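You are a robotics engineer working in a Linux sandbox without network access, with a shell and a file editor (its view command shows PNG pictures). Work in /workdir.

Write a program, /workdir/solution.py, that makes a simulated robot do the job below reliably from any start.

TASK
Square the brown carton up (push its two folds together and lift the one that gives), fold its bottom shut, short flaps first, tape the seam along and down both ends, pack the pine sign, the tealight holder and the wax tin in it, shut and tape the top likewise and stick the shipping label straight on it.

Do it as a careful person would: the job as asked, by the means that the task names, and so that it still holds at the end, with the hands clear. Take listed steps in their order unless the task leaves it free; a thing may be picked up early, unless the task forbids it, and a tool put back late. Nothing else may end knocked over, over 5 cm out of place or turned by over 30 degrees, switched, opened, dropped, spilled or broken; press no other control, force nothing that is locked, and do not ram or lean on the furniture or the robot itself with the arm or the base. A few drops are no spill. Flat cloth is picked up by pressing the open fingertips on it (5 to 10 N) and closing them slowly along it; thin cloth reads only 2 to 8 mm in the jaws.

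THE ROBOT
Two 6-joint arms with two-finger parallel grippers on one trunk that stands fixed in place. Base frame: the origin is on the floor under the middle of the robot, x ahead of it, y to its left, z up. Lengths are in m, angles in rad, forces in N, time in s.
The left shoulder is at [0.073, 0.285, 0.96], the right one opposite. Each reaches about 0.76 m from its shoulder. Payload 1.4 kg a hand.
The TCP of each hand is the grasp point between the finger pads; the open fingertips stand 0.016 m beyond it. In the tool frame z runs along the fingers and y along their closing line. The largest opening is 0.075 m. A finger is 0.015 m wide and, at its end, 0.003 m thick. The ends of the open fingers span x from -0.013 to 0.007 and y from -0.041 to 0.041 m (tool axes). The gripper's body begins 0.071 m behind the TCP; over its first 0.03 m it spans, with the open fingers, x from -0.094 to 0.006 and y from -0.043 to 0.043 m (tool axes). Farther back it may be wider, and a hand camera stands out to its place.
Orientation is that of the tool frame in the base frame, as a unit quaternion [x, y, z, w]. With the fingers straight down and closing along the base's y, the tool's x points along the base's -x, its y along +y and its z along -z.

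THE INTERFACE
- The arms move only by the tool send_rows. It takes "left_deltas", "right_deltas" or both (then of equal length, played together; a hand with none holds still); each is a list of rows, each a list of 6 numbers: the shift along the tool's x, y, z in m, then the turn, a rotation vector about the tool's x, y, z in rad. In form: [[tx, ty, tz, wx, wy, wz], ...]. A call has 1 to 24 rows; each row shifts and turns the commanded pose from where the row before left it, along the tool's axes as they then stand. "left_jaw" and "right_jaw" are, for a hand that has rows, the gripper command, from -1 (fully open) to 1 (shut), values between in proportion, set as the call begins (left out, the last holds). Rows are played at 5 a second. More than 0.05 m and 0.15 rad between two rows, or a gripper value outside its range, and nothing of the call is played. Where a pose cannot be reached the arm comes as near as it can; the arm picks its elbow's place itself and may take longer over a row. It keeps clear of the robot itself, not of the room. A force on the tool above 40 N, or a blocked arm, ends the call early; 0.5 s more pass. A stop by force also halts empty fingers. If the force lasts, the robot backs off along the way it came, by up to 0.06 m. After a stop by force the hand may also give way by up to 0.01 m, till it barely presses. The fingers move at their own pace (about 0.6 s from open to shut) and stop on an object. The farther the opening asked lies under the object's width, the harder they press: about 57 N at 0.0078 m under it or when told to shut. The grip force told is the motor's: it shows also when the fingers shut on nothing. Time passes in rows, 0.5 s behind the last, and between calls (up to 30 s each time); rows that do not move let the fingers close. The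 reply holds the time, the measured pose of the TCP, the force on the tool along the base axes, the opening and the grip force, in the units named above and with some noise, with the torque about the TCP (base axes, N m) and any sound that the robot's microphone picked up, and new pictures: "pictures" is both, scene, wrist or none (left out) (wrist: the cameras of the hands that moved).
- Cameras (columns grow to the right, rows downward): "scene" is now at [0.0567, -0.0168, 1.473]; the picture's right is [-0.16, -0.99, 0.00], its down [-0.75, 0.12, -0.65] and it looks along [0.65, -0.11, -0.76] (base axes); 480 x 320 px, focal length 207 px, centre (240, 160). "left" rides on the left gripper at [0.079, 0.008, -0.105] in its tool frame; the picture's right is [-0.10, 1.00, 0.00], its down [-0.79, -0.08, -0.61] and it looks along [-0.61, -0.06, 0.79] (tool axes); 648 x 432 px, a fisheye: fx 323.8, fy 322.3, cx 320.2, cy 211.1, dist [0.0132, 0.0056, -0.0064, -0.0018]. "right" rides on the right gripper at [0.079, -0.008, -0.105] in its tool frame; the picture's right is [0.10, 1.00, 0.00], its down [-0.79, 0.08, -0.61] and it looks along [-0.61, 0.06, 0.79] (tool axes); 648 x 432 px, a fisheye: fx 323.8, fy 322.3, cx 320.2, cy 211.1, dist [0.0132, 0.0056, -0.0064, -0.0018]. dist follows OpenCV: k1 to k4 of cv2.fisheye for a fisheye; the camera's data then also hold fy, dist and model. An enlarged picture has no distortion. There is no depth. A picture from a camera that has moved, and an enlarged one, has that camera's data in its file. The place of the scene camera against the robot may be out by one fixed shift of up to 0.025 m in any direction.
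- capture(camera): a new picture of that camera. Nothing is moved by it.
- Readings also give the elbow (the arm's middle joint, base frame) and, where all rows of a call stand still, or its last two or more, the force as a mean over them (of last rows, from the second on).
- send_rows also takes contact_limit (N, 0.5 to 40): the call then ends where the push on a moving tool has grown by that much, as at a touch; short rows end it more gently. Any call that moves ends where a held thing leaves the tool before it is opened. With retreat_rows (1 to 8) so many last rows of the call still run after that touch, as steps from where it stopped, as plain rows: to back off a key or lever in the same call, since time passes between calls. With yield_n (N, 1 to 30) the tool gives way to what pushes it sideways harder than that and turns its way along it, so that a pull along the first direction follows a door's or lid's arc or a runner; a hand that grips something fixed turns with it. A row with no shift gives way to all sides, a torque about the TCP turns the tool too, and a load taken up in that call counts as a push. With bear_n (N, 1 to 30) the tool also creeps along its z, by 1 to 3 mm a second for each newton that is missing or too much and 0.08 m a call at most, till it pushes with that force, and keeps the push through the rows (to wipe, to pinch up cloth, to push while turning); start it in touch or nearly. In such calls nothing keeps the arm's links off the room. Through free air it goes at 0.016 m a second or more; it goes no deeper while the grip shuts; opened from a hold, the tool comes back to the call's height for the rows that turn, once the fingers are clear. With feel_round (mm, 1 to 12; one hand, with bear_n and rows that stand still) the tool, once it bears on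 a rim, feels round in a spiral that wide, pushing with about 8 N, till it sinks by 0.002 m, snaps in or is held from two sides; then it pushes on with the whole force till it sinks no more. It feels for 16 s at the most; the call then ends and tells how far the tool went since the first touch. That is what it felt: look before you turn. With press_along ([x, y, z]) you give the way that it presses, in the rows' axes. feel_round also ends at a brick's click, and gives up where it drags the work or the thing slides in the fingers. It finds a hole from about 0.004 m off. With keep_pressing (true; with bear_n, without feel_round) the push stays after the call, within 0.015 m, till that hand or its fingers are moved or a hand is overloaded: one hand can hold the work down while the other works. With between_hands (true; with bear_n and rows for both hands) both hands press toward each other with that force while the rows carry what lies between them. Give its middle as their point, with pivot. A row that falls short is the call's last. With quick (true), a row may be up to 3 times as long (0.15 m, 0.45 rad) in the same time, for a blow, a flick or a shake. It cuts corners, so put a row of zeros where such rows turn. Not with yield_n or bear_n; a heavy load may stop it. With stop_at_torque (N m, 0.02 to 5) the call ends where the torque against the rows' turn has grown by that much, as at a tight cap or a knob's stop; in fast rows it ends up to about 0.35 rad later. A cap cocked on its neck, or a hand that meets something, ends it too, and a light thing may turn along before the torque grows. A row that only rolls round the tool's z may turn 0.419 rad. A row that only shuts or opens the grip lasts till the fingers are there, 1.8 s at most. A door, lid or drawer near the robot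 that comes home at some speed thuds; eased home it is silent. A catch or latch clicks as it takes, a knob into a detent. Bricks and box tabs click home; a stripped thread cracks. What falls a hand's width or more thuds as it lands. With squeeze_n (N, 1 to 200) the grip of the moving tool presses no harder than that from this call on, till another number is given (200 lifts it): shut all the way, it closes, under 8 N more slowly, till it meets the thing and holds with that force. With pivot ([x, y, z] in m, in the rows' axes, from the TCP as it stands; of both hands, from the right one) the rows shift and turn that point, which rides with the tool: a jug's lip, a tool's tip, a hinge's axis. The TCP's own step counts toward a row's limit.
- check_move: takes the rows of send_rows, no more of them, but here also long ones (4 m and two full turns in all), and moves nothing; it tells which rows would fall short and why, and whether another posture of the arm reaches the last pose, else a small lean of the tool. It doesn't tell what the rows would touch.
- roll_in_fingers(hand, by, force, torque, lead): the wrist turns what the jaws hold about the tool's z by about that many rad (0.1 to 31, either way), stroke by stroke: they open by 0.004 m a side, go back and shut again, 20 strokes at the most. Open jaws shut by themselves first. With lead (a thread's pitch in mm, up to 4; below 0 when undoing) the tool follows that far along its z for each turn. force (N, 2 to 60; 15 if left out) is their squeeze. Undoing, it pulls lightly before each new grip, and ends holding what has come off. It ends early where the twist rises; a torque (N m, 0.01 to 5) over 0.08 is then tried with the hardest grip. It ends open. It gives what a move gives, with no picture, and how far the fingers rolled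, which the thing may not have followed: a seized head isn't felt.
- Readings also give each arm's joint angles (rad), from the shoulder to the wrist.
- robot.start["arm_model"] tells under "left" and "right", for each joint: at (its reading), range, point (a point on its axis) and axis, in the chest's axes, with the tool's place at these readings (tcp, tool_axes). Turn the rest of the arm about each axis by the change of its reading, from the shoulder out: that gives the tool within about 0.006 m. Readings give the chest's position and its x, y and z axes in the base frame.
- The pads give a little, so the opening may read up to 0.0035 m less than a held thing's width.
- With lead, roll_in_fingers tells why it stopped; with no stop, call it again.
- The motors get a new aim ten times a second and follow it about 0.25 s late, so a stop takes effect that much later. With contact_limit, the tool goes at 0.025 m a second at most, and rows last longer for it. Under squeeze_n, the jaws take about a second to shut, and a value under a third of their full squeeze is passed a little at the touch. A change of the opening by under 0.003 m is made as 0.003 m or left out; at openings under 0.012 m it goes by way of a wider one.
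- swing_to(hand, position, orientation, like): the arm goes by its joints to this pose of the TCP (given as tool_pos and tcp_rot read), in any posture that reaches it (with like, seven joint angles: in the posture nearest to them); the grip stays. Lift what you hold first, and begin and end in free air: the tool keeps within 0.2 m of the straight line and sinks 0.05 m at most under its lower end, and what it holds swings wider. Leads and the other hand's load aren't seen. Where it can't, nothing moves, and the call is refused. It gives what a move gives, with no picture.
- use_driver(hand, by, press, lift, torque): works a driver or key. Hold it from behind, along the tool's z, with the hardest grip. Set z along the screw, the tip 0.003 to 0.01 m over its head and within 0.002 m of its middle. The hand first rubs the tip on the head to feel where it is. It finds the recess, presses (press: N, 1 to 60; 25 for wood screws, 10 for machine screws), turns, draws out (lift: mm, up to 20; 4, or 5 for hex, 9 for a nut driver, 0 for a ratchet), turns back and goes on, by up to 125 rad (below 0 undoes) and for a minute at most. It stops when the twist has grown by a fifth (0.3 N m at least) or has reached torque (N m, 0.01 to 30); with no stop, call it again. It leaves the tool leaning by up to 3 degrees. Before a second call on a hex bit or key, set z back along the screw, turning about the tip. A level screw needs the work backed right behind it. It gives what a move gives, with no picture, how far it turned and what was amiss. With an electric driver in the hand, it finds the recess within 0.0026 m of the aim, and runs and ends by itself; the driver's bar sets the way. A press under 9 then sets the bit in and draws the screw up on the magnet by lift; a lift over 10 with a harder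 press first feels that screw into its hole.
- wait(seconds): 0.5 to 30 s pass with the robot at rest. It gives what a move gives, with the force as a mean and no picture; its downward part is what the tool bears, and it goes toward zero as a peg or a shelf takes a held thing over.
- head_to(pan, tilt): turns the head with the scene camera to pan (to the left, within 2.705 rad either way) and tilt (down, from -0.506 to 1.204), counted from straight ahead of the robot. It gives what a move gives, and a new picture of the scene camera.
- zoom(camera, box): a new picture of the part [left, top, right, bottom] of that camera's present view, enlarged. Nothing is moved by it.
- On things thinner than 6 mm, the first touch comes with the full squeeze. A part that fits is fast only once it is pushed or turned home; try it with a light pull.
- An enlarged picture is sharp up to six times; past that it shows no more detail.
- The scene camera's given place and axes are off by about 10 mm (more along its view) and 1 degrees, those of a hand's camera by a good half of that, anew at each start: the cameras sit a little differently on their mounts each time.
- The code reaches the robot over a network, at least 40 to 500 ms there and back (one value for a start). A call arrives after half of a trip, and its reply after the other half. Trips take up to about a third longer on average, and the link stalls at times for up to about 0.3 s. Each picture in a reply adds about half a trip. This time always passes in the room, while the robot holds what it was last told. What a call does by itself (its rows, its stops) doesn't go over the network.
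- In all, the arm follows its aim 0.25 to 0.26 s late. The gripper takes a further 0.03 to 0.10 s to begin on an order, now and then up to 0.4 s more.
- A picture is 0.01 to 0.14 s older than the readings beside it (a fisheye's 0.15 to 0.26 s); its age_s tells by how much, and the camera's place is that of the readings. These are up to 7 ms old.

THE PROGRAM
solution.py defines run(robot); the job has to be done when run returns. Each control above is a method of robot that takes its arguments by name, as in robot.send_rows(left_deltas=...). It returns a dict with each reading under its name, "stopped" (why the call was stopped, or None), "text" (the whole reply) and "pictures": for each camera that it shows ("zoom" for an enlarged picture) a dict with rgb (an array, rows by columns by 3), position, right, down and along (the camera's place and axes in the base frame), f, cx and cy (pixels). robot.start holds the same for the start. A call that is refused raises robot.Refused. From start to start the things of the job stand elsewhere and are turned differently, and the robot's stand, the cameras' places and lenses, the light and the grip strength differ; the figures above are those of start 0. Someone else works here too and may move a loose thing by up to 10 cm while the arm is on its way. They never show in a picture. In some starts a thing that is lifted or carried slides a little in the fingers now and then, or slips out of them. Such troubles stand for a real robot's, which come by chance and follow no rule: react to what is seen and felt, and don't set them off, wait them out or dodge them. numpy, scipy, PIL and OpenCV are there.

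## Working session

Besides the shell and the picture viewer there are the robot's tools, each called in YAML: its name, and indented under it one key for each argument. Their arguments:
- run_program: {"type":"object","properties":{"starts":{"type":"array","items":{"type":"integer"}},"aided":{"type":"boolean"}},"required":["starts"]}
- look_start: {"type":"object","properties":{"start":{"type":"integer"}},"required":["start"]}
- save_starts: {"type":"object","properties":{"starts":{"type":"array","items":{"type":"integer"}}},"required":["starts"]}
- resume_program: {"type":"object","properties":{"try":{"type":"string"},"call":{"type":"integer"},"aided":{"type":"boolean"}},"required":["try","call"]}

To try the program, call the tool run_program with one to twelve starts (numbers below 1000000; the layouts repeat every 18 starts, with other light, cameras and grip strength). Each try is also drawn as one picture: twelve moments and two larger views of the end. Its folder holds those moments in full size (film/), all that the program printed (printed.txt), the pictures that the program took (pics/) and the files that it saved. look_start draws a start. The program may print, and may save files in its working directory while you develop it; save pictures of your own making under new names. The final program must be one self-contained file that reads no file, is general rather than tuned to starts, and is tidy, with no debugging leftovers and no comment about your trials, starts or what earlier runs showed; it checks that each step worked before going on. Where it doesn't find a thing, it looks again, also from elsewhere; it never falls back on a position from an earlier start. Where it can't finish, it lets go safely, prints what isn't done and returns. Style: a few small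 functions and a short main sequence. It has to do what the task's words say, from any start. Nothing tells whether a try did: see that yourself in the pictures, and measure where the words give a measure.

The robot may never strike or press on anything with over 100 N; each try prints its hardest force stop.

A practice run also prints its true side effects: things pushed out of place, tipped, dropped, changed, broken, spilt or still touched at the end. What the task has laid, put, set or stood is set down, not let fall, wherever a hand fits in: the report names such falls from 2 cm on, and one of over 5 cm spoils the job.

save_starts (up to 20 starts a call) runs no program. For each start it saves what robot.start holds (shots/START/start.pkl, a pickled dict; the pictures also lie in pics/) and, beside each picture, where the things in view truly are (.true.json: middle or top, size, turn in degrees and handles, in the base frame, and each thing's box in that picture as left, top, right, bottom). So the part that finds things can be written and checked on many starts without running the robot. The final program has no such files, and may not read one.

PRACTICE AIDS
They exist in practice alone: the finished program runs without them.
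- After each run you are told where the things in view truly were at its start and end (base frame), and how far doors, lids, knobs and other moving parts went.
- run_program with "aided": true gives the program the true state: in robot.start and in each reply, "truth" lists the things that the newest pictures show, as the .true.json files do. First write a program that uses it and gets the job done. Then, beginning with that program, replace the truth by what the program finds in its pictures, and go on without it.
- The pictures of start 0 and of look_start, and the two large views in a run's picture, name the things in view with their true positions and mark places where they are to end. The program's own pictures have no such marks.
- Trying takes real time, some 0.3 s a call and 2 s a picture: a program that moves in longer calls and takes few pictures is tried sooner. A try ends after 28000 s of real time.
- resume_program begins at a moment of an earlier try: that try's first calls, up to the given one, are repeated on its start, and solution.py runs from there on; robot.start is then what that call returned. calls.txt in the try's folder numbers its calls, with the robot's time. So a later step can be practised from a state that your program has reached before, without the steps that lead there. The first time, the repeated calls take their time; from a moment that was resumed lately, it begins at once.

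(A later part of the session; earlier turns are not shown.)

View /workdir/pics/a.png

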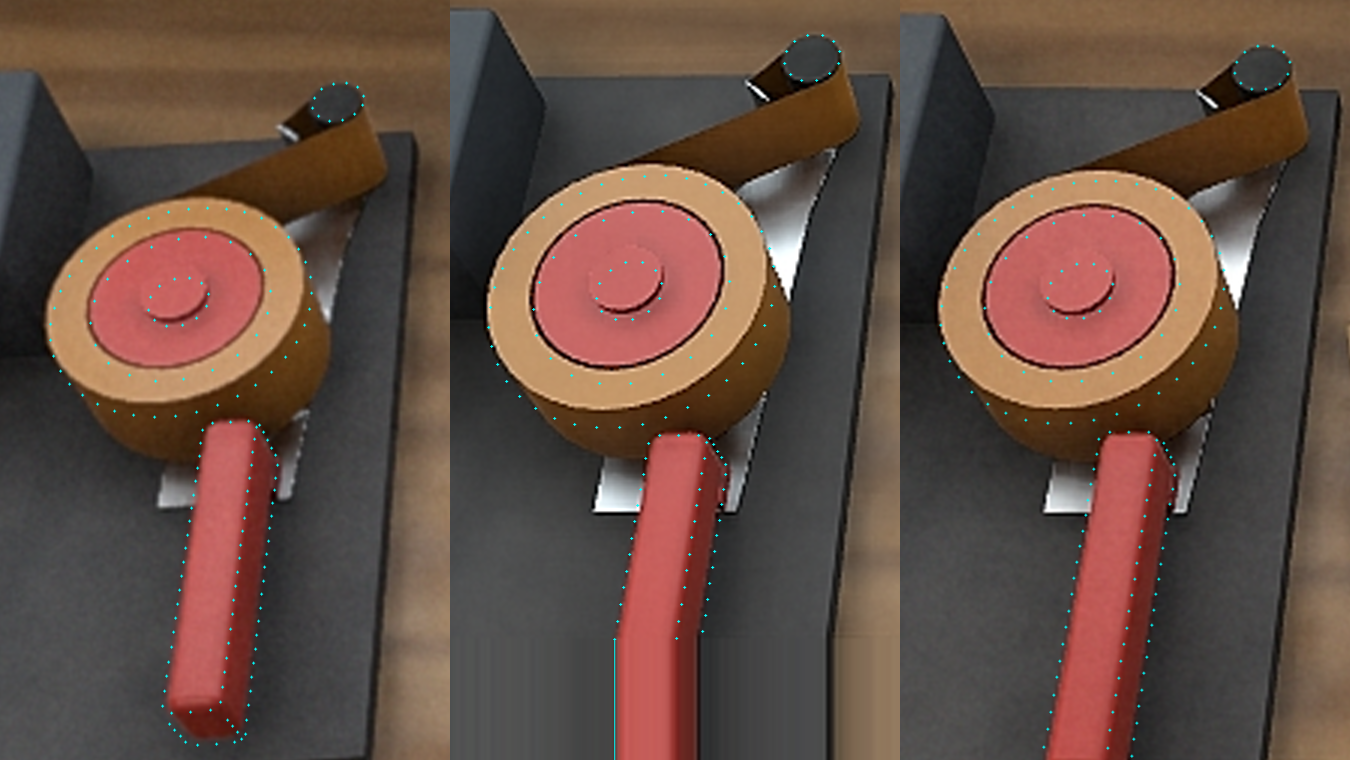

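```bash
cd /workdir && ls src dev && wc -l src/* && cat src/a_geometry.py src/b_arms.py
```

```text
dev:
aid.py
b.sh
col.py
e1.py
e10.py
e11.py
e12.py
e13.py
e14.py
e15.py
e16.py
e17.py
e18.py
e19.py
e2.py
e20.py
e21.py
e22.py
e23.py
e24.py
e25.py
e26.py
e27.py
e28.py
e29.py
e3.py
e30.py
e31.py
e4.py
e5.py
e6.py
e7.py
e8.py
e9.py
fitj.py
kin.py
last.sh
lay.py
lib0.py
lib1.py
lib2.py
lib3.py
m1.py
mk.sh
mont.py
mounts.pkl
ortho.py
p.sh
s1.py
s2.py
s3.py
t1.py
t2.py
t3.py
tp.py
vis.py
vt.py

src:
a_geometry.py
b_arms.py
c_things.py
d_eyes.py
e_square.py
f_turn.py
g_flaps.py
h_tape.py
   98 src/a_geometry.py
  266 src/b_arms.py
  104 src/c_things.py
  264 src/d_eyes.py
  138 src/e_square.py
   94 src/f_turn.py
   82 src/g_flaps.py
  131 src/h_tape.py
 1177 total
"""Square up a flat carton, close and tape its bottom, pack it, close and tape its top, and label it."""
import itertools
from collections import namedtuple

import cv2
import numpy as np
from scipy.optimize import least_squares
from scipy.spatial.transform import Rotation as Rot

# ---------------------------------------------------------------- geometry

AHEAD, LEFT, UP = np.eye(3)
ZERO = np.zeros(3)
SIDE = {'left': 1.0, 'right': -1.0}
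OTHER = {'left': 'right', 'right': 'left'}
TABLE = 0.74
BOARD = TABLE + 0.015
TIP = np.array([-0.003, 0.0, 0.016])


class Trouble(Exception):
    """A step did not go as planned."""


def expect(holds, what):
    if not holds:
        raise Trouble(what)


def norm(v):
    return np.linalg.norm(v, axis=-1)


def unit(v):
    return np.asarray(v, float) / norm(v)[..., None]


def cos(degrees):
    return np.cos(np.radians(degrees))


def sin(degrees):
    return np.sin(np.radians(degrees))


def wrap(degrees, period=360):
    return (degrees + period / 2) % period - period / 2


def turn(axis, degrees):
    return Rot.from_rotvec(unit(axis) * np.radians(degrees)).as_matrix()


def yawed(degrees):
    c, s = cos(degrees), sin(degrees)
    return np.array([[c, -s, 0], [s, c, 0], [0, 0, 1]])


def yaw_of(v):
    return np.degrees(np.arctan2(v[1], v[0]))


def frame(z, x):
    """Axes with the given z, and with x as near to the given x as can be."""
    z = unit(z)
    x = unit(x - z * (x @ z))
    return np.column_stack([x, np.cross(z, x), z])


def on_table(point):
    return np.array([point[0], point[1], TABLE])


class Pose(namedtuple('Pose', 'point axes force at', defaults=(ZERO, TIP))):
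    """Where the work point `at` (tool axes) is to be, how the tool is turned, and with what force it pushes."""

    @property
    def tcp(self):
        return self.point - self.axes @ self.at

    def moved(self, by):
        return self._replace(point=self.point + by)

    def back(self, by):
        return self.moved(-by * self.axes[:, 2])

    def pushing(self, force):
        return self._replace(force=force)


class Block(namedtuple('Block', 'middle axes half')):
    """A thing's bounding box."""

    def gap(self, points):
        out = np.abs((points - self.middle) @ self.axes) - self.half
        return norm(np.maximum(out, 0)) + np.minimum(out.max(-1), 0)


# ---------------------------------------------------------------- the arms

LOW = np.array([-2.5, -1.536, 0.3, -1.536, -1.536, -2.059])
HIGH = np.array([2.5, 2.059, 3.054, 1.536, 1.536, 2.059])
DRAG = np.array([0.005, 0.016, 0.019, 0.02, 0.018, 0.013])
STIFFNESS = np.array([80.0, 80, 80, 10, 10, 10])
PLATE = Block(np.array([-0.05, 0, 0.875]), np.eye(3), np.array([0.2, 0.42, 0.018]))
PALM = [(x, y, -0.085, 0.016) for x in (-0.08, -0.044, -0.008) for y in (-0.035, 0, 0.035)]
PALM += [(0.085, 0, -0.112, 0.022), (0.04, 0, -0.12, 0.01), (-0.044, 0, -0.11, 0.03), (-0.044, 0, -0.166, 0.03)]
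FINGER = np.array([(-0.044, 0.034, -0.068, 0.014), (-0.032, 0.021, -0.046, 0.014), (-0.018, 0.008, -0.022, 0.011)])


def shoulder(hand):
    return np.array([0.06, 0.3 * SIDE[hand], 0.96])


def chain(hand, q):
    """The tool's place and axes, and points along the arm, for joint angles q."""
    yaw, lift, elbow, pitch, side, roll = np.moveaxis(q, -1, 0)[..., None]
    out = np.cos(yaw) * AHEAD + np.sin(yaw) * LEFT

    def ray(angle):
        return np.cos(angle) * out + np.sin(angle) * UP

    fore = np.pi / 2 - lift - elbow
    points = [shoulder(hand) + 0.02 * out]
    for length, angle in ((0.264, fore + elbow), (0.06, fore + np.pi / 2), (0.245, fore), (0.074, fore - pitch)):
        points.append(points[-1] + length * ray(angle))
    z = np.cos(side) * ray(fore - pitch) + np.sin(side) * np.cross(UP, out)
    under = ray(fore - pitch - np.pi / 2)
    x = np.cos(roll) * under + np.sin(roll) * np.cross(z, under)
    return points[-1] + 0.044 * x + 0.1662 * z, np.stack([x, np.cross(z, x), z], -1), points


def solve(hand, tcp, axes):
    """Joint angles for a pose, and by how much the tightest joint keeps within its range."""
    x, z = axes[..., 0], axes[..., 2]
    w = tcp - 0.1662 * z - 0.044 * x - shoulder(hand)
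    out = unit(w * [1, 1, 0])
    side = np.arcsin(np.clip((z * np.cross(UP, out)).sum(-1), -1, 1))
    dip = np.arctan2(-z[..., 2], (z * out).sum(-1))
    r, h = norm(w[..., :2]) - 0.02 - 0.074 * np.cos(dip), w[..., 2] + 0.074 * np.sin(dip)
    a, b, d = 0.264, np.hypot(0.245, 0.06), np.hypot(r, h)
    upper = np.arctan2(h, r) + np.arccos(np.clip((a * a + d * d - b * b) / (2 * a * d), -1, 1))
    fore = np.arctan2(h - a * np.sin(upper), r - a * np.cos(upper)) - np.arctan2(0.06, 0.245)
    under = -np.sin(dip)[..., None] * out - np.cos(dip)[..., None] * UP
    roll = np.arctan2((x * np.cross(z, under)).sum(-1), (x * under).sum(-1))
    q = np.stack([np.arctan2(w[..., 1], w[..., 0]), np.pi / 2 - upper, upper - fore, dip + fore, side, roll], -1)
    return q, np.minimum(np.minimum(q - LOW, HIGH - q).min(-1), 10 * (a + b - d))


def joints(hand, poses):
    return solve(hand, np.array([p.tcp for p in poses]), np.array([p.axes for p in poses]))


def jacobian(hand, q, at):
    tcp, axes, _ = chain(hand, q + 1e-4 * np.eye(7, 6))
    points = tcp + axes @ at
    return (points[:6] - points[6]) / 1e-4


def balls(hand, q, opening=0.0, held=()):
    """Balls (x, y, z, radius) that fill the arm, the hand and what it holds, all but the fingertips."""
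    tcp, axes, (root, elbow, bend, wrist, knuckle) = chain(hand, q)
    fingers = [(FINGER + [0, opening / 2, 0, 0]) * [1, k, 1, 1] for k in (-1, 1)]
    tool = np.vstack([PALM, *fingers, np.reshape(held, (-1, 4))])
    links = [(root, elbow, k, 0.042) for k in (0.4, 0.7, 1)] + [(bend, wrist, k / 6, 0.037) for k in range(7)]
    links += [(wrist, knuckle, 0.6, 0.042)]
    middles = np.concatenate([np.stack([a + k * (b - a) for a, b, k, _ in links], -2),
                              tcp[..., None, :] + tool[:, :3] @ np.swapaxes(axes, -1, -2)], -2)
    radii = np.broadcast_to([link[3] for link in links] + list(tool[:, 3]), middles.shape[:-1])
    return np.concatenate([middles, radii[..., None]], -1)


def apart(a, b):
    a, b = a[..., :, None, :], b[..., None, :, :]
    return (norm(a[..., :3] - b[..., :3]) - a[..., 3] - b[..., 3]).min((-1, -2))


class Arm:
    """One soft arm. It is led ahead of its joints' friction and bent by the force that is wanted."""

    def __init__(self, name, tcp, axes):
        self.name = name
        self.opening, self.held, self.weight, self.weight_at = 0.075, (), 0.0, ZERO
        self.restart(tcp, axes)

    def restart(self, tcp, axes, sure=False):
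        self.command, self.aim, self.sure = (tcp, axes), Pose(tcp + axes @ TIP, axes), sure
        self.lead, self.bias = np.zeros(6), ZERO

    def take(self, held=(), weight=0.0, weight_at=ZERO):
        self.held, self.weight, self.weight_at = held, weight, weight_at

    def balls(self, q):
        return balls(self.name, q, self.opening, self.held)

    def row(self, aim):
        """Step the command toward aim, and give that step as a row."""
        before, q = joints(self.name, [self.aim, aim])[0]
        self.aim, self.lead = aim, np.clip(self.lead + 8 * (q - before), -DRAG, DRAG)
        torque = jacobian(self.name, q, aim.at) @ aim.force + self.weight * jacobian(self.name, q, self.weight_at) @ UP
        q = solve(self.name, aim.tcp + self.bias, aim.axes)[0] + self.lead + torque / STIFFNESS
        tcp, axes, _ = chain(self.name, np.clip(q, LOW + 0.02, HIGH - 0.02))
        p, R = self.command
        shift, spin = R.T @ (tcp - p), Rot.from_matrix(R.T @ axes).as_rotvec()
        k = 1 / max(1, norm(shift) / 0.049, norm(spin) / 0.148)
        self.command = p + k * R @ shift, R @ Rot.from_rotvec(k * spin).as_matrix()
        return [float(k * v) for v in (*shift, *spin)]


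def between(a, b, k):
    start = a.tcp + a.axes @ b.at
    spin = Rot.from_matrix(a.axes.T @ b.axes).as_rotvec()
    return Pose(start + k * (b.point - start), a.axes @ Rot.from_rotvec(k * spin).as_matrix(),
                a.force + k * (b.force - a.force), b.at)


def row_count(a, b, step):
    shift = norm(a.tcp + a.axes @ b.at - b.point) / step
    spin = Rot.from_matrix(a.axes.T @ b.axes).magnitude() / min(0.13, 0.06 + 3 * step)
    return int(np.ceil(max(1, shift, spin, norm(b.force - a.force) / 2.5) - 1e-6))


class Arms:
    """Both arms, the newest readings, and the things that the arms have to keep clear of."""

    def __init__(self, robot):
        self.robot, self.reply, self.things = robot, robot.start, {}
        self.arm = {hand: Arm(hand, *self.reading(hand)) for hand in SIDE}
        self.chance = np.random.default_rng(0)

    def reading(self, hand):
        return np.array(self.reply[hand + '_tool_pos']), Rot.from_quat(self.reply[hand + '_tcp_rot']).as_matrix()

    def aim(self, hand):
        return self.arm[hand].aim

    def where(self, hand, at=None):
        tcp, axes = self.reading(hand)
        return tcp + axes @ (self.aim(hand).at if at is None else at)

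    def lag(self, hand):
        return self.aim(hand).point - self.where(hand)

    def gap(self, hand):
        return self.reply[hand + '_finger_gap']

    def body(self, hand):
        return self.arm[hand].balls(solve(hand, *self.reading(hand))[0])

    def move(self, step=0.03, rest=0, opening=None, **ways):
        """Lead each named hand through its pose or list of poses; two hands keep in step."""
        ways = {h: [self.aim(h)] + ([w] if isinstance(w, Pose) else list(w)) for h, w in ways.items()}
        rows = {hand: [] for hand in ways}
        for i in range(1, min(map(len, ways.values()))):
            count = max(row_count(w[i - 1], w[i], step) for w in ways.values())
            for hand, w in ways.items():
                rows[hand] += [self.arm[hand].row(between(w[i - 1], w[i], (k + 1) / count)) for k in range(count)]
        jaws = {} if opening is None else opening if isinstance(opening, dict) else dict.fromkeys(ways, opening)
        for hand, width in jaws.items():
            self.arm[hand].opening = width
        rows = {hand + '_deltas': r + [[0.0] * 6] * rest for hand, r in rows.items()}
        jaws = {hand + '_jaw': 1 - width / 0.0375 for hand, width in jaws.items()}
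        for i in range(0, max(map(len, rows.values())), 24):
            self.reply = self.robot.send_rows(**{key: r[i:i + 24] for key, r in rows.items()}, **jaws)
            if self.reply['stopped']:
                for hand in ways:
                    self.arm[hand].restart(*self.reading(hand))
                raise Trouble('the arm was stopped: ' + self.reply['stopped'])

    def grip(self, **openings):
        self.move(rest=4, opening=openings, **{hand: self.aim(hand) for hand in openings})

    def trim(self, hand, *directions):
        """Make up for what the hand lags behind its aim, in all directions or in the given ones."""
        lag, arm = self.lag(hand), self.arm[hand]
        arm.bias = np.clip(arm.bias + 0.8 * (sum(d * (d @ lag) for d in directions) if directions else lag), -0.03, 0.03)

    def clearance(self, body, ignore=()):
        middles, radii = body[..., :3], body[..., 3]
        gaps = [thing.gap(middles) for name, thing in self.things.items() if name not in ignore]
        gaps = np.min([middles[..., 2] - TABLE, PLATE.gap(middles), *gaps], 0) - radii
        return np.minimum(gaps.min(-1), apart(body[..., :2, :], body[..., 11:, :]))

    def room(self, ignore=(), opening=0.0, **ways):
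        """How much room (m) the arms have in the tightest of these poses; a joint near its end counts as tight."""
        rooms, bodies = [], []
        for hand, poses in ways.items():
            q, margin = joints(hand, poses)
            width = opening.get(hand, 0.0) if isinstance(opening, dict) else opening
            bodies.append(balls(hand, q, width, self.arm[hand].held))
            rooms += [margin.min() / 6, self.clearance(bodies[-1], ignore).min()]
        return min(rooms + [apart(*bodies).min() + 0.01] if len(bodies) == 2 else rooms)

    def route(self, hand, goal, other, ignore):
        """Joint angles along a smooth way to goal that keeps clear of the things and of the other arm's way."""
        arm, t = self.arm[hand], np.linspace(0, 1, len(other))[:, None]
        a, b = np.clip(joints(hand, [arm.aim, goal])[0], LOW, HIGH)

        def way(bends):
            return np.clip(a + t * (b - a) + 3 * t * (1 - t) * ((1 - t) * bends[:, :1] + t * bends[:, 1:]), LOW, HIGH)

        def shortfall(bends):
            body = arm.balls(way(bends))
            gaps = np.minimum(self.clearance(body, ignore), apart(body[..., 5::2, :], other[..., 5::2, :]) - 0.015)
            need = np.minimum(gaps[0, 0] + 0.15 * t.T, gaps[0, -1] + 0.15 * (1 - t.T))
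            return np.maximum(np.minimum(need, 0.03) - gaps, 0).max(1)

        best = np.zeros((1, 2, 6))
        for spread in (0.35, 0.35, 0.25, 0.15, 0.1):
            if shortfall(best)[0] < 0.002:
                break
            tries = np.concatenate([best, best + spread * self.chance.normal(size=(100, 2, 6))])
            best = tries[None, np.argmin(100 * shortfall(tries) + 0.2 * norm(tries).sum(1))]
        return way(best)[0]

    def travel(self, opening=None, ignore=(), **goals):
        """Bring hands through free air to their goals, and settle them there."""
        for hand in goals:
            if not self.arm[hand].sure:
                self.resume(hand)
        bodies, ways = {hand: np.repeat(self.body(hand)[None], 17, 0) for hand in SIDE}, {}
        for hand, goal in goals.items():
            ways[hand] = self.route(hand, goal, bodies[OTHER[hand]], ignore)
            bodies[hand] = self.arm[hand].balls(ways[hand])
            self.arm[hand].bias = ZERO
        stride = max(np.abs(np.diff(q, axis=0)).max() for q in ways.values())
        every = max(k for k in (1, 2, 4) if k == 1 or k * stride < 0.12)
        for hand, q in ways.items():
            tcp, axes, _ = chain(hand, q[every:-1:every])
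            ways[hand] = [Pose(p, R, ZERO, ZERO) for p, R in zip(tcp, axes)] + [goals[hand]]
        self.move(step=0.045, rest=1, opening=opening, **ways)
        for hand in goals:
            self.trim(hand)

    def resume(self, hand):
        """Tell the arm its pose anew, as the command is not known after a stop."""
        tcp, axes, _ = chain(hand, np.clip(solve(hand, *self.reading(hand))[0], LOW + 0.02, HIGH - 0.02))
        self.reply = self.robot.swing_to(hand=hand, position=tcp.tolist(), orientation=Rot.from_matrix(axes).as_quat().tolist())
        self.arm[hand].restart(tcp, axes, sure=True)

    def withdraw(self, *hands, by=0.04):
        """Ease off, and draw the fingers back and up out of the work."""
        aims = {hand: self.aim(hand).pushing(ZERO) for hand in hands}
        self.move(step=0.015, **{hand: [aim, aim.back(by).moved(0.4 * by * UP)] for hand, aim in aims.items()})

    def park(self, *hands):
        """Take hands up and aside, out of the head's view."""
        self.travel(**{h: Pose(np.array([0.22, 0.5 * SIDE[h], 0.985]), down(50 * SIDE[h])) for h in hands or SIDE})


def down(yaw=0.0):
    """Fingers straight down, the hand's camera on the side that is nearest at yaw 0."""
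    return yawed(yaw) @ np.diag([-1.0, 1, -1])


def in_step(*moments):
    return {hand: [moment[hand] for moment in moments] for hand in moments[0]}


def best(score, *choices):
    """The combination of choices that scores highest; of equals, the first."""
    return max(itertools.product(*choices), key=lambda c: score(*c))
```

```bash
cd /workdir && cat src/c_things.py src/d_eyes.py
```

```text
# ---------------------------------------------------------------- the things

LYING, BOTTOM_UP, LYING_TAPED, UPRIGHT = range(4)
NEAR, FAR, LEFT_END, RIGHT_END = range(4)
HALF_LENGTH, HALF_WIDTH, LONG_HINGE, SHORT_HINGE, FLAP = 0.105, 0.075, 0.051, 0.047, 0.075
CARD = 0.0035


class Carton(namedtuple('Carton', 'foot yaw turns skew flaps')):
    """foot: the middle of the side it rests on. turns: how often it has been tipped away from the robot.
    skew: the angle between its walls. flaps: how far the four flaps that point up are folded in."""

    @property
    def axes(self):
        return yawed(self.yaw)

    @property
    def across(self):
        return self.axes[:, 0]

    @property
    def along(self):
        return self.axes[:, 1]

    @property
    def middle(self):
        if self.turns == LYING:
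            return self.foot + HALF_WIDTH * (sin(self.skew) * UP - cos(self.skew) * self.along) + CARD * UP
        return self.foot + {BOTTOM_UP: LONG_HINGE + FLAP, LYING_TAPED: HALF_WIDTH + CARD, UPRIGHT: 0.054}[self.turns] * UP

    @property
    def top(self):
        return self.middle + 0.053 * UP

    def fold(self, skew):
        """Where the fold that gives is, with the lying carton opened to skew."""
        return self.foot - (HALF_LENGTH + 0.15 * cos(skew)) * self.along + (0.15 * sin(skew) + CARD) * UP

    def faces(self):
        """Walls and flaps, each as a corner and two sides."""
        axis, along, side = (self.axes @ turn(LEFT, 90 * self.turns)).T
        slant = sin(self.skew) * side - cos(self.skew) * along
        end = sin(self.skew) * along + cos(self.skew) * side
        sign = -1 if self.turns == UPRIGHT else 1
        walls = [(-sign * HALF_WIDTH * slant, 2 * HALF_LENGTH * along, -sign * side, LONG_HINGE),
                 (sign * HALF_WIDTH * slant, 2 * HALF_LENGTH * along, sign * side, LONG_HINGE),
                 (HALF_LENGTH * along, 2 * HALF_WIDTH * slant, end, SHORT_HINGE),
                 (-HALF_LENGTH * along, 2 * HALF_WIDTH * slant, -end, SHORT_HINGE)]
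        bottom = self.flaps if self.turns == BOTTOM_UP else [0 if self.turns == LYING else 90] * 4
        top = self.flaps if self.turns == UPRIGHT else [0] * 4
        faces = []
        for (middle, run, out, hinge), *angles in zip(walls, bottom, top):
            corner = self.middle + middle + 0.003 * out - run / 2
            faces.append((corner - hinge * axis, run, 2 * hinge * axis))
            faces += [(corner + k * hinge * axis + 0.015 * run, 0.97 * run, FLAP * (k * cos(a) * axis - sin(a) * out))
                      for k, a in zip((-1, 1), angles)]
        return np.array(faces)

    def corners(self):
        faces = self.faces()
        return np.vstack([faces[:, 0] + a * faces[:, 1] + b * faces[:, 2] for a in (0, 0.5, 1) for b in (0, 1)])

    def block(self):
        corners = self.corners() @ self.axes
        return Block(self.axes @ (corners.max(0) + corners.min(0)) / 2, self.axes, np.ptp(corners, axis=0) / 2)


ROLLER = 0.012
ROLL = np.array([-0.1105, 0.058, 0])
GUN_BALLS = [(x, 0.0335, 0, 0.016) for x in np.linspace(-0.165, -0.282, 5)] + [(-0.025, 0.018, 0, 0.026), (-0.06, 0.03, 0, 0.028)]
GUN_BALLS = np.array(GUN_BALLS + [(*(ROLL + 0.028 * yawed(a)[0]), 0.03) for a in range(0, 360, 60)])


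class Gun(namedtuple('Gun', 'roller axes')):
    """The tape gun. Its x runs from the handle to the roller, its y toward the roll's side."""

    def block(self):
        return Block(self.roller + self.axes @ [-0.1415, 0.0505, 0], self.axes, np.array([0.154, 0.063, 0.029]))


class Hold(namedtuple('Hold', 'at axes')):
    """The gun's roller and axes in the tool's axes."""

    def pose(self, gun, force=ZERO):
        return Pose(gun.roller, gun.axes @ self.axes.T, force, self.at)

    def gun(self, tcp, axes):
        return Gun(tcp + axes @ self.at, axes @ self.axes)

    def load(self):
        held = np.column_stack([self.at + GUN_BALLS[:, :3] @ self.axes.T, GUN_BALLS[:, 3]])
        return held, 4.5, self.at + self.axes @ [-0.125, 0.045, 0]


def handle_hold(side, slant, behind):
    """A hold on the handle, with the hand's camera toward the roller (side -1) or away from it (side 1)."""
    z, y = np.array([cos(slant), 0, -sin(slant)]), side * LEFT
    axes = np.array([np.cross(y, z), y, z])
    return Hold(-axes @ ([-behind, 0.0335, 0] + 0.002 * z), axes)


GOODS = {'pine sign': (0.14, 0.05, 0.019), 'tealight holder': (0.052, 0.052, 0.04), 'wax tin': (0.056, 0.056, 0.028)}
LABEL = (0.114, 0.076, 0.0002)

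# ---------------------------------------------------------------- seeing

NOTHING = np.zeros((0, 2, 3))


def above(values, level, width):
    return 0.5 + 0.5 * np.tanh((values - level) / width)


def sides(faces):
    """The four sides of each face (corner, side, side), as lines (start, run)."""
    o, u, v = np.moveaxis(faces, 1, 0)
    return np.stack([np.concatenate([o, o + v, o, o + u]), np.concatenate([u, u, v, v])], 1)


def box_faces(block):
    """The top and the four upright faces of a block."""
    a, b, c = (2 * block.axes * block.half).T
    o = block.middle - (a + b + c) / 2
    return np.array([(o + c, a, b), (o, a, c), (o + b, a, c), (o, b, c), (o + a, b, c)])


def ring(middle, axes, radius, count=20):
    """A circle about the axes' z, as lines."""
    angles = np.linspace(0, 360, count + 1)
    points = middle + 1.008 * radius * (np.outer(cos(angles), axes[:, 0]) + np.outer(sin(angles), axes[:, 1]))
    return np.stack([points[:-1], np.diff(points, axis=0)], 1)


class Sketch:
    """Points on the edges and spots on the faces of a shape (faces, lines), as far as an eye sees them."""

    def __init__(self, shape, eye, pitch=0.008):
        faces, self.pitch = shape[0], pitch
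        lines = np.concatenate([sides(faces), shape[1]])
        counts = np.maximum(1, norm(lines[:, 1]) // pitch).astype(int)
        self.line = np.repeat(np.arange(len(lines)), counts)
        self.part = np.concatenate([(np.arange(n) + 0.5) / n for n in counts])[:, None]
        points = self.edges(shape)[0]
        keep = np.intersect1d(np.flatnonzero(self.in_sight(points, faces, eye)), np.unique(np.round(points / pitch * 1.3), axis=0, return_index=True)[1])
        self.line, self.part = self.line[keep], self.part[keep]
        self.points, self.ways = self.edges(shape)
        grid = np.array(list(itertools.product((np.arange(7) + 0.5) / 7, repeat=2)))
        spots = (faces[:, :1] + grid @ faces[:, 1:]).reshape(-1, 3)
        areas = np.abs((np.repeat(np.cross(faces[:, 1], faces[:, 2]), 49, 0) * unit(eye - spots)).sum(1)) / 49
        keep = self.in_sight(spots, faces, eye)
        self.spots, self.areas = spots[keep], areas[keep]

    def edges(self, shape):
        lines = np.concatenate([sides(shape[0]), shape[1]])[self.line]
        return lines[:, 0] + self.part * lines[:, 1], unit(lines[:, 1])

    @staticmethod
    def in_sight(points, faces, eye):
        normals, rays = np.cross(faces[:, 1], faces[:, 2]), eye - points
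        t = ((faces[:, 0] * normals).sum(1) - points @ normals.T) / (rays @ normals.T + 1e-15)
        hits = points[:, None] + t[..., None] * rays[:, None] - faces[:, 0]
        uv = np.einsum('pfi,fij->pfj', hits, np.linalg.pinv(faces[:, 1:]))
        return ~((t > 0.002) & (uv > 0).all(2) & (uv < 1).all(2)).any(1)


class View:
    """A picture of the head camera: where its pixels look, which colours and which edges they show."""

    def __init__(self, picture, mount=np.zeros(6), whole=None, hidden=()):
        self.picture, self.focal = picture, picture['f']
        self.centre = np.array([picture['cx'], picture['cy']]) - 0.5
        self.remount(mount)
        logs = np.log(cv2.GaussianBlur(picture['rgb'].astype(np.float32), (0, 0), 1.0) + 4)
        self.tone = np.array([logs.mean(2), logs[..., 0] - logs[..., 1], logs[..., 1] - logs[..., 2]])
        self.wood = self.wood_tone() if whole is None else whole.wood + self.tone_against(whole)
        self.open = np.ones(logs.shape[:2], np.float32)
        for ball in hidden:
            radius = self.focal * (ball[3] + 0.004) / max(0.1, (ball[:3] - self.eye) @ self.axes[:, 2])
            cv2.circle(self.open, tuple(np.clip(self.project(ball[:3]), -9999, 9999).astype(int).tolist()), int(radius), 0, -1)
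        down_slope, right_slope = np.gradient(self.tone * np.float32([1, 2, 1.5])[:, None, None], axis=(1, 2))
        xx, xy, yy = (right_slope ** 2).sum(0), (right_slope * down_slope).sum(0), (down_slope ** 2).sum(0)
        self.slopes = np.sqrt([np.abs(xx * float(sin(a) ** 2) - xy * float(sin(2 * a)) + yy * float(cos(a) ** 2)) for a in range(0, 180, 15)])
        edges = self.slopes / (self.slopes + 0.03)
        edges -= np.roll(edges, 6, 0)
        self.edges = {blur: np.array([(cv2.GaussianBlur(cv2.dilate(e, np.ones((blur, blur))), (0, 0), 0.4 * blur + 0.4) - 0.06) * self.open
                                      for e in edges]) for blur in (1, 5)}

    def remount(self, mount):
        """mount: how the camera really sits against what it tells, as a shift and a turn."""
        self.eye = self.picture['position'] + mount[:3]
        self.axes = Rot.from_rotvec(mount[3:]).as_matrix() @ np.column_stack([self.picture[k] for k in ('right', 'down', 'along')])

    def wood_tone(self):
        table = np.array(list(itertools.product(np.arange(0.36, 0.66, 0.01), np.arange(-0.75, 0.55, 0.01), [TABLE])))
        tones = self.tones(table)
        return np.median(tones[(tones[:, 1] > 0.12) & (tones[:, 2] > 0.22)], 0)

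    def tones(self, points):
        return np.column_stack([self.sample(tone, self.project(points)) for tone in self.tone])

    def tone_against(self, whole):
        """By how much this picture is lighter and tinted, where it shows the same as the first one."""
        points = self.at_height(np.array(list(itertools.product(range(8, 480, 16), range(8, 320, 16)))), TABLE)
        changes = self.tones(points) - whole.tones(points)
        changes = changes[(np.abs(changes[:, 1:]).max(1) < 0.08) & (np.abs(whole.tones(points)[:, 0] - whole.wood[0]) < 0.6)]
        return np.median(changes, 0) if len(changes) > 20 else ZERO

    def colour(self, name):
        """How surely (0 to 1) each pixel has that colour; colours are told against the table's wood."""
        light, red, yellow = self.tone - self.wood[:, None, None]
        grey = above(-red, 0.1, 0.03) * above(-yellow, 0.14, 0.03) * above(red, -0.36, 0.03)
        return {'card': lambda: above(cv2.GaussianBlur(yellow - 2.1 * red, (0, 0), 1.5), 0.05, 0.035) * above(yellow, -0.1, 0.03) * above(red, -0.15, 0.03),
                'wood': lambda: above(-np.abs(yellow - 2.1 * red), -0.2, 0.04) * above(yellow, -0.12, 0.03) * above(light, -0.7, 0.1),
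                'grey': lambda: grey,
                'black': lambda: grey * above(-light, -0.1, 0.1),
                'white': lambda: grey * above(light, 0.45, 0.1),
                'maroon': lambda: above(red, 0.1, 0.03) * above(-yellow, 0.15, 0.02) * above(-red, -0.4, 0.03),
                'red': lambda: above(red - 0.5 * yellow, 0.45, 0.04) * above(-yellow, 0.1, 0.04),
                'walnut': lambda: above(red, 0.12, 0.03) * above(yellow, -0.14, 0.02),
                'green': lambda: above(-red, 0.38, 0.03)}[name]().astype(np.float32)

    def project(self, points):
        d = (points - self.eye) @ self.axes
        return self.centre + self.focal * d[..., :2] / np.maximum(d[..., 2:], 0.05)

    def at_height(self, pixels, z):
        rays = ((pixels - self.centre) / self.focal) @ self.axes[:, :2].T + self.axes[:, 2]
        return self.eye + rays * (z - self.eye[2]) / np.minimum(rays[..., 2:], -0.01)

    @staticmethod
    def sample(image, pixels, layer=None):
        u, v = np.moveaxis(pixels, -1, 0).astype(np.float32)
        if layer is not None:
            height = image.shape[1]
            image, v = image.reshape(-1, image.shape[2]), np.where((v >= 0) & (v <= height - 1), v + height * layer, -9).astype(np.float32)
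        shape = (-1, u.shape[-1])
        return cv2.remap(image, u.reshape(shape), v.reshape(shape), cv2.INTER_LINEAR).reshape(u.shape) if u.size else u

    def directed(self, points, ways):
        pixels = self.project(points)
        way = self.project(points + 0.002 * ways) - pixels
        return pixels, way, np.round(np.arctan2(way[..., 1], way[..., 0]) * 12 / np.pi).astype(int) % 12

    def match(self, sketch, paint, blur, pivot=ZERO, moves=np.zeros((1, 3))):
        """How well a sketch fits the edges and the paint, for each of the moves (x, y, yaw about pivot)."""
        turns = Rot.from_euler('z', -moves[:, 2:], degrees=True).as_matrix()
        shifts = (pivot + moves * [1, 1, 0])[:, None]
        pixels, _, layer = self.directed((sketch.points - pivot) @ turns + shifts, sketch.ways @ turns)
        spots = self.sample(paint, self.project((sketch.spots - pivot) @ turns + shifts))
        return sketch.pitch * self.sample(self.edges[blur], pixels, layer).sum(1) + 25 * spots @ sketch.areas

    def paint(self, name):
        return (self.colour(name) - 0.5) * self.open

    def search(self, shape, x, paint, reach, swing, step=0.008, swing_step=5):
        """The best of the shape's placings x = (x, y, yaw, ...) on a grid, and its score."""
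        shifts, yaws = np.arange(-(reach // step), reach // step + 1) * step, np.arange(-(swing // swing_step), swing // swing_step + 1) * swing_step
        moves = np.array(list(itertools.product(shifts, shifts, yaws)))
        scores = self.match(Sketch(shape(x), self.eye, 0.012), paint, 5, on_table(x), moves)
        return np.concatenate([x[:3] + moves[scores.argmax()], x[3:]]), scores.max()

    def sightings(self, shape, reach, pitch=0.006):
        """Look across the shape's edges for the picture's; gives a function for how far a shape's edges miss those."""
        sketch = Sketch(shape, self.eye, pitch)
        pixels, way, layer = self.directed(sketch.points, sketch.ways)
        across, offsets = unit(way + 1e-9) @ [[0, 1], [-1, 0]], np.arange(-reach, reach + 0.1, 0.25)
        found = self.sample(self.edges[1], pixels[:, None] + offsets[:, None] * across[:, None], layer[:, None])
        nearest = (found * np.exp(-0.7 * (offsets / reach) ** 2)).argmax(1)
        seen = pixels + offsets[nearest, None] * across
        weight = np.clip(found[np.arange(len(found)), nearest], 0, 0.4) * (norm(way) * norm(sketch.points - self.eye) > 0.0005 * self.focal)
        return lambda shape: 2 * weight * ((self.project(sketch.edges(shape)[0]) - seen) * across).sum(1)

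    def refine(self, shape, x, spread, reaches=(6, 3, 2)):
        """Fit the numbers x of a shape to the picture's edges; spread tells how far each may be off."""
        guess, spread = np.array(x, float), np.array(spread, float)
        x = np.zeros(len(guess))
        for reach in reaches:
            miss = self.sightings(shape(guess + x * spread), reach)
            x = adjust(lambda x: miss(shape(guess + x * spread)), x)
        return guess + x * spread

    def quality(self, shape, colour):
        """How much of a shape is in view, how clear its edges are there, and how much of it has its colour."""
        sketch = Sketch(shape, self.eye)
        pixels, _, layer = self.directed(sketch.points, sketch.ways)
        shown, spots = self.sample(self.open, pixels), self.project(sketch.spots)
        areas = sketch.areas * self.sample(self.open, spots)
        return (shown.mean(), self.sample(self.edges[1], pixels, layer).sum() / (shown.sum() + 1),
                self.sample(self.colour(colour), spots) @ areas / (areas.sum() + 1e-9))

    def patch(self, colour, z, area, near, within):
        """The middle of the patch of a colour, taken to lie at height z, whose area comes nearest to the given one."""
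        mask = cv2.morphologyEx((self.colour(colour) * self.open > 0.5).astype(np.uint8), cv2.MORPH_OPEN, np.ones((3, 3)))
        points = self.at_height(np.column_stack([columns, rows]), z)
        inside = (np.abs(points[:, :2] - near[:2]) < within).all(1)
        expect(inside.any(), f'nothing {colour} is in sight')
        labels, points = cv2.connectedComponents(mask)[1][rows, columns][inside], points[inside]
        areas = np.bincount(labels, ((points - self.eye) @ self.axes[:, 2]) ** 3 / (self.eye[2] - z) / self.focal ** 2)
        return points[labels == np.abs(np.log(areas / area + 1e-6)).argmin()]


def adjust(misses, x):
    """Robust Gauss-Newton steps; x is scaled so that it is expected to be about 0 +- 1."""
    for _ in range(2):
        now = misses(x)
        slope = np.column_stack([(misses(x + 0.01 * e) - now) / 0.01 for e in np.eye(len(x))])
        step = np.zeros(len(x))
        for _ in range(6):
            weighted = slope.T / (1 + ((now + slope @ step) / 0.6) ** 2)
            step = np.linalg.solve(weighted @ slope + np.eye(len(x)), -weighted @ now - x)
        x = x + step
    return x


def slab(size, foot):
    """The shape, by (x, y, yaw), of a block that stands at height foot."""
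    return lambda x: (box_faces(standing(x, size, foot)), NOTHING)


def standing(x, size, foot):
    return Block(np.array([x[0], x[1], foot + size[2] / 2]), yawed(x[2]), np.array(size) / 2)


def long_way(points):
    return yaw_of(np.linalg.eigh(np.cov(points[:, :2].T))[1][:, 1])


BLACK_BOARD, RED_BOARD = (0.33, 0.28, 0.015), (0.2, 0.26, 0.015)
LABEL_HEIGHT = BOARD + 0.075


def carton_shape(box):
    """The carton's shape by (x, y, yaw, skew, four flaps)."""
    return lambda x: (carton_of(box, x).faces(), NOTHING)


def carton_of(box, x):
    return box._replace(foot=on_table(x), yaw=x[2], skew=x[3], flaps=tuple(x[4:]))


def fit_carton(view, box, reach=0.024, swing=10):
    """The carton near a guess, and the score of that fit."""
    shape, paint = carton_shape(box), view.paint('card')

    def varied(x, index, values):
        return [np.concatenate([x[:index], [value], x[index + 1:]]) for value in values]

    x, score = view.search(shape, np.array([*box.foot[:2], box.yaw, box.skew, *box.flaps]), paint, reach, swing, max(0.008, reach / 8))
    if box.turns == LYING:
        tries = varied(x, 3, [skew for skew in (2, 8, 15, 24, 34, 45, 56, 66, 75, 83, 90, 98) if reach > 0.05 or abs(skew - box.skew) < 30])
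        x, score = max((view.search(shape, t, paint, 0.016, 0) for t in tries), key=lambda found: found[1])
    elif box.turns != LYING_TAPED:
        for index in range(4, 8):
            tries = varied(x, index, (-12, 0, 12, 25, 40, 55, 70, 80, 90, 100, 112))
            x = max(tries, key=lambda t: view.match(Sketch(shape(t), view.eye, 0.012), paint, 5)[0])
    x, score = view.search(shape, x, paint, 0.008, 4, 0.004, 2)
    loose = [box.turns in (LYING, BOTTOM_UP)] + [box.turns in (BOTTOM_UP, UPRIGHT)] * 4
    return carton_of(box, view.refine(shape, x, [0.01, 0.01, 3, *np.where(loose, 4, 1e-3)])), score


def fit_slab(view, size, foot, colour, near, yaw, swing, reach=0.04):
    """(x, y, yaw) of a block of a known size and colour."""
    shape, paint = slab(size, foot), view.paint(colour)
    x = view.search(shape, np.array([*near[:2], yaw]), paint, reach, swing)[0]
    return view.refine(shape, view.search(shape, x, paint, 0.006, 4, 0.003, 2)[0], [0.01, 0.01, 3])
```

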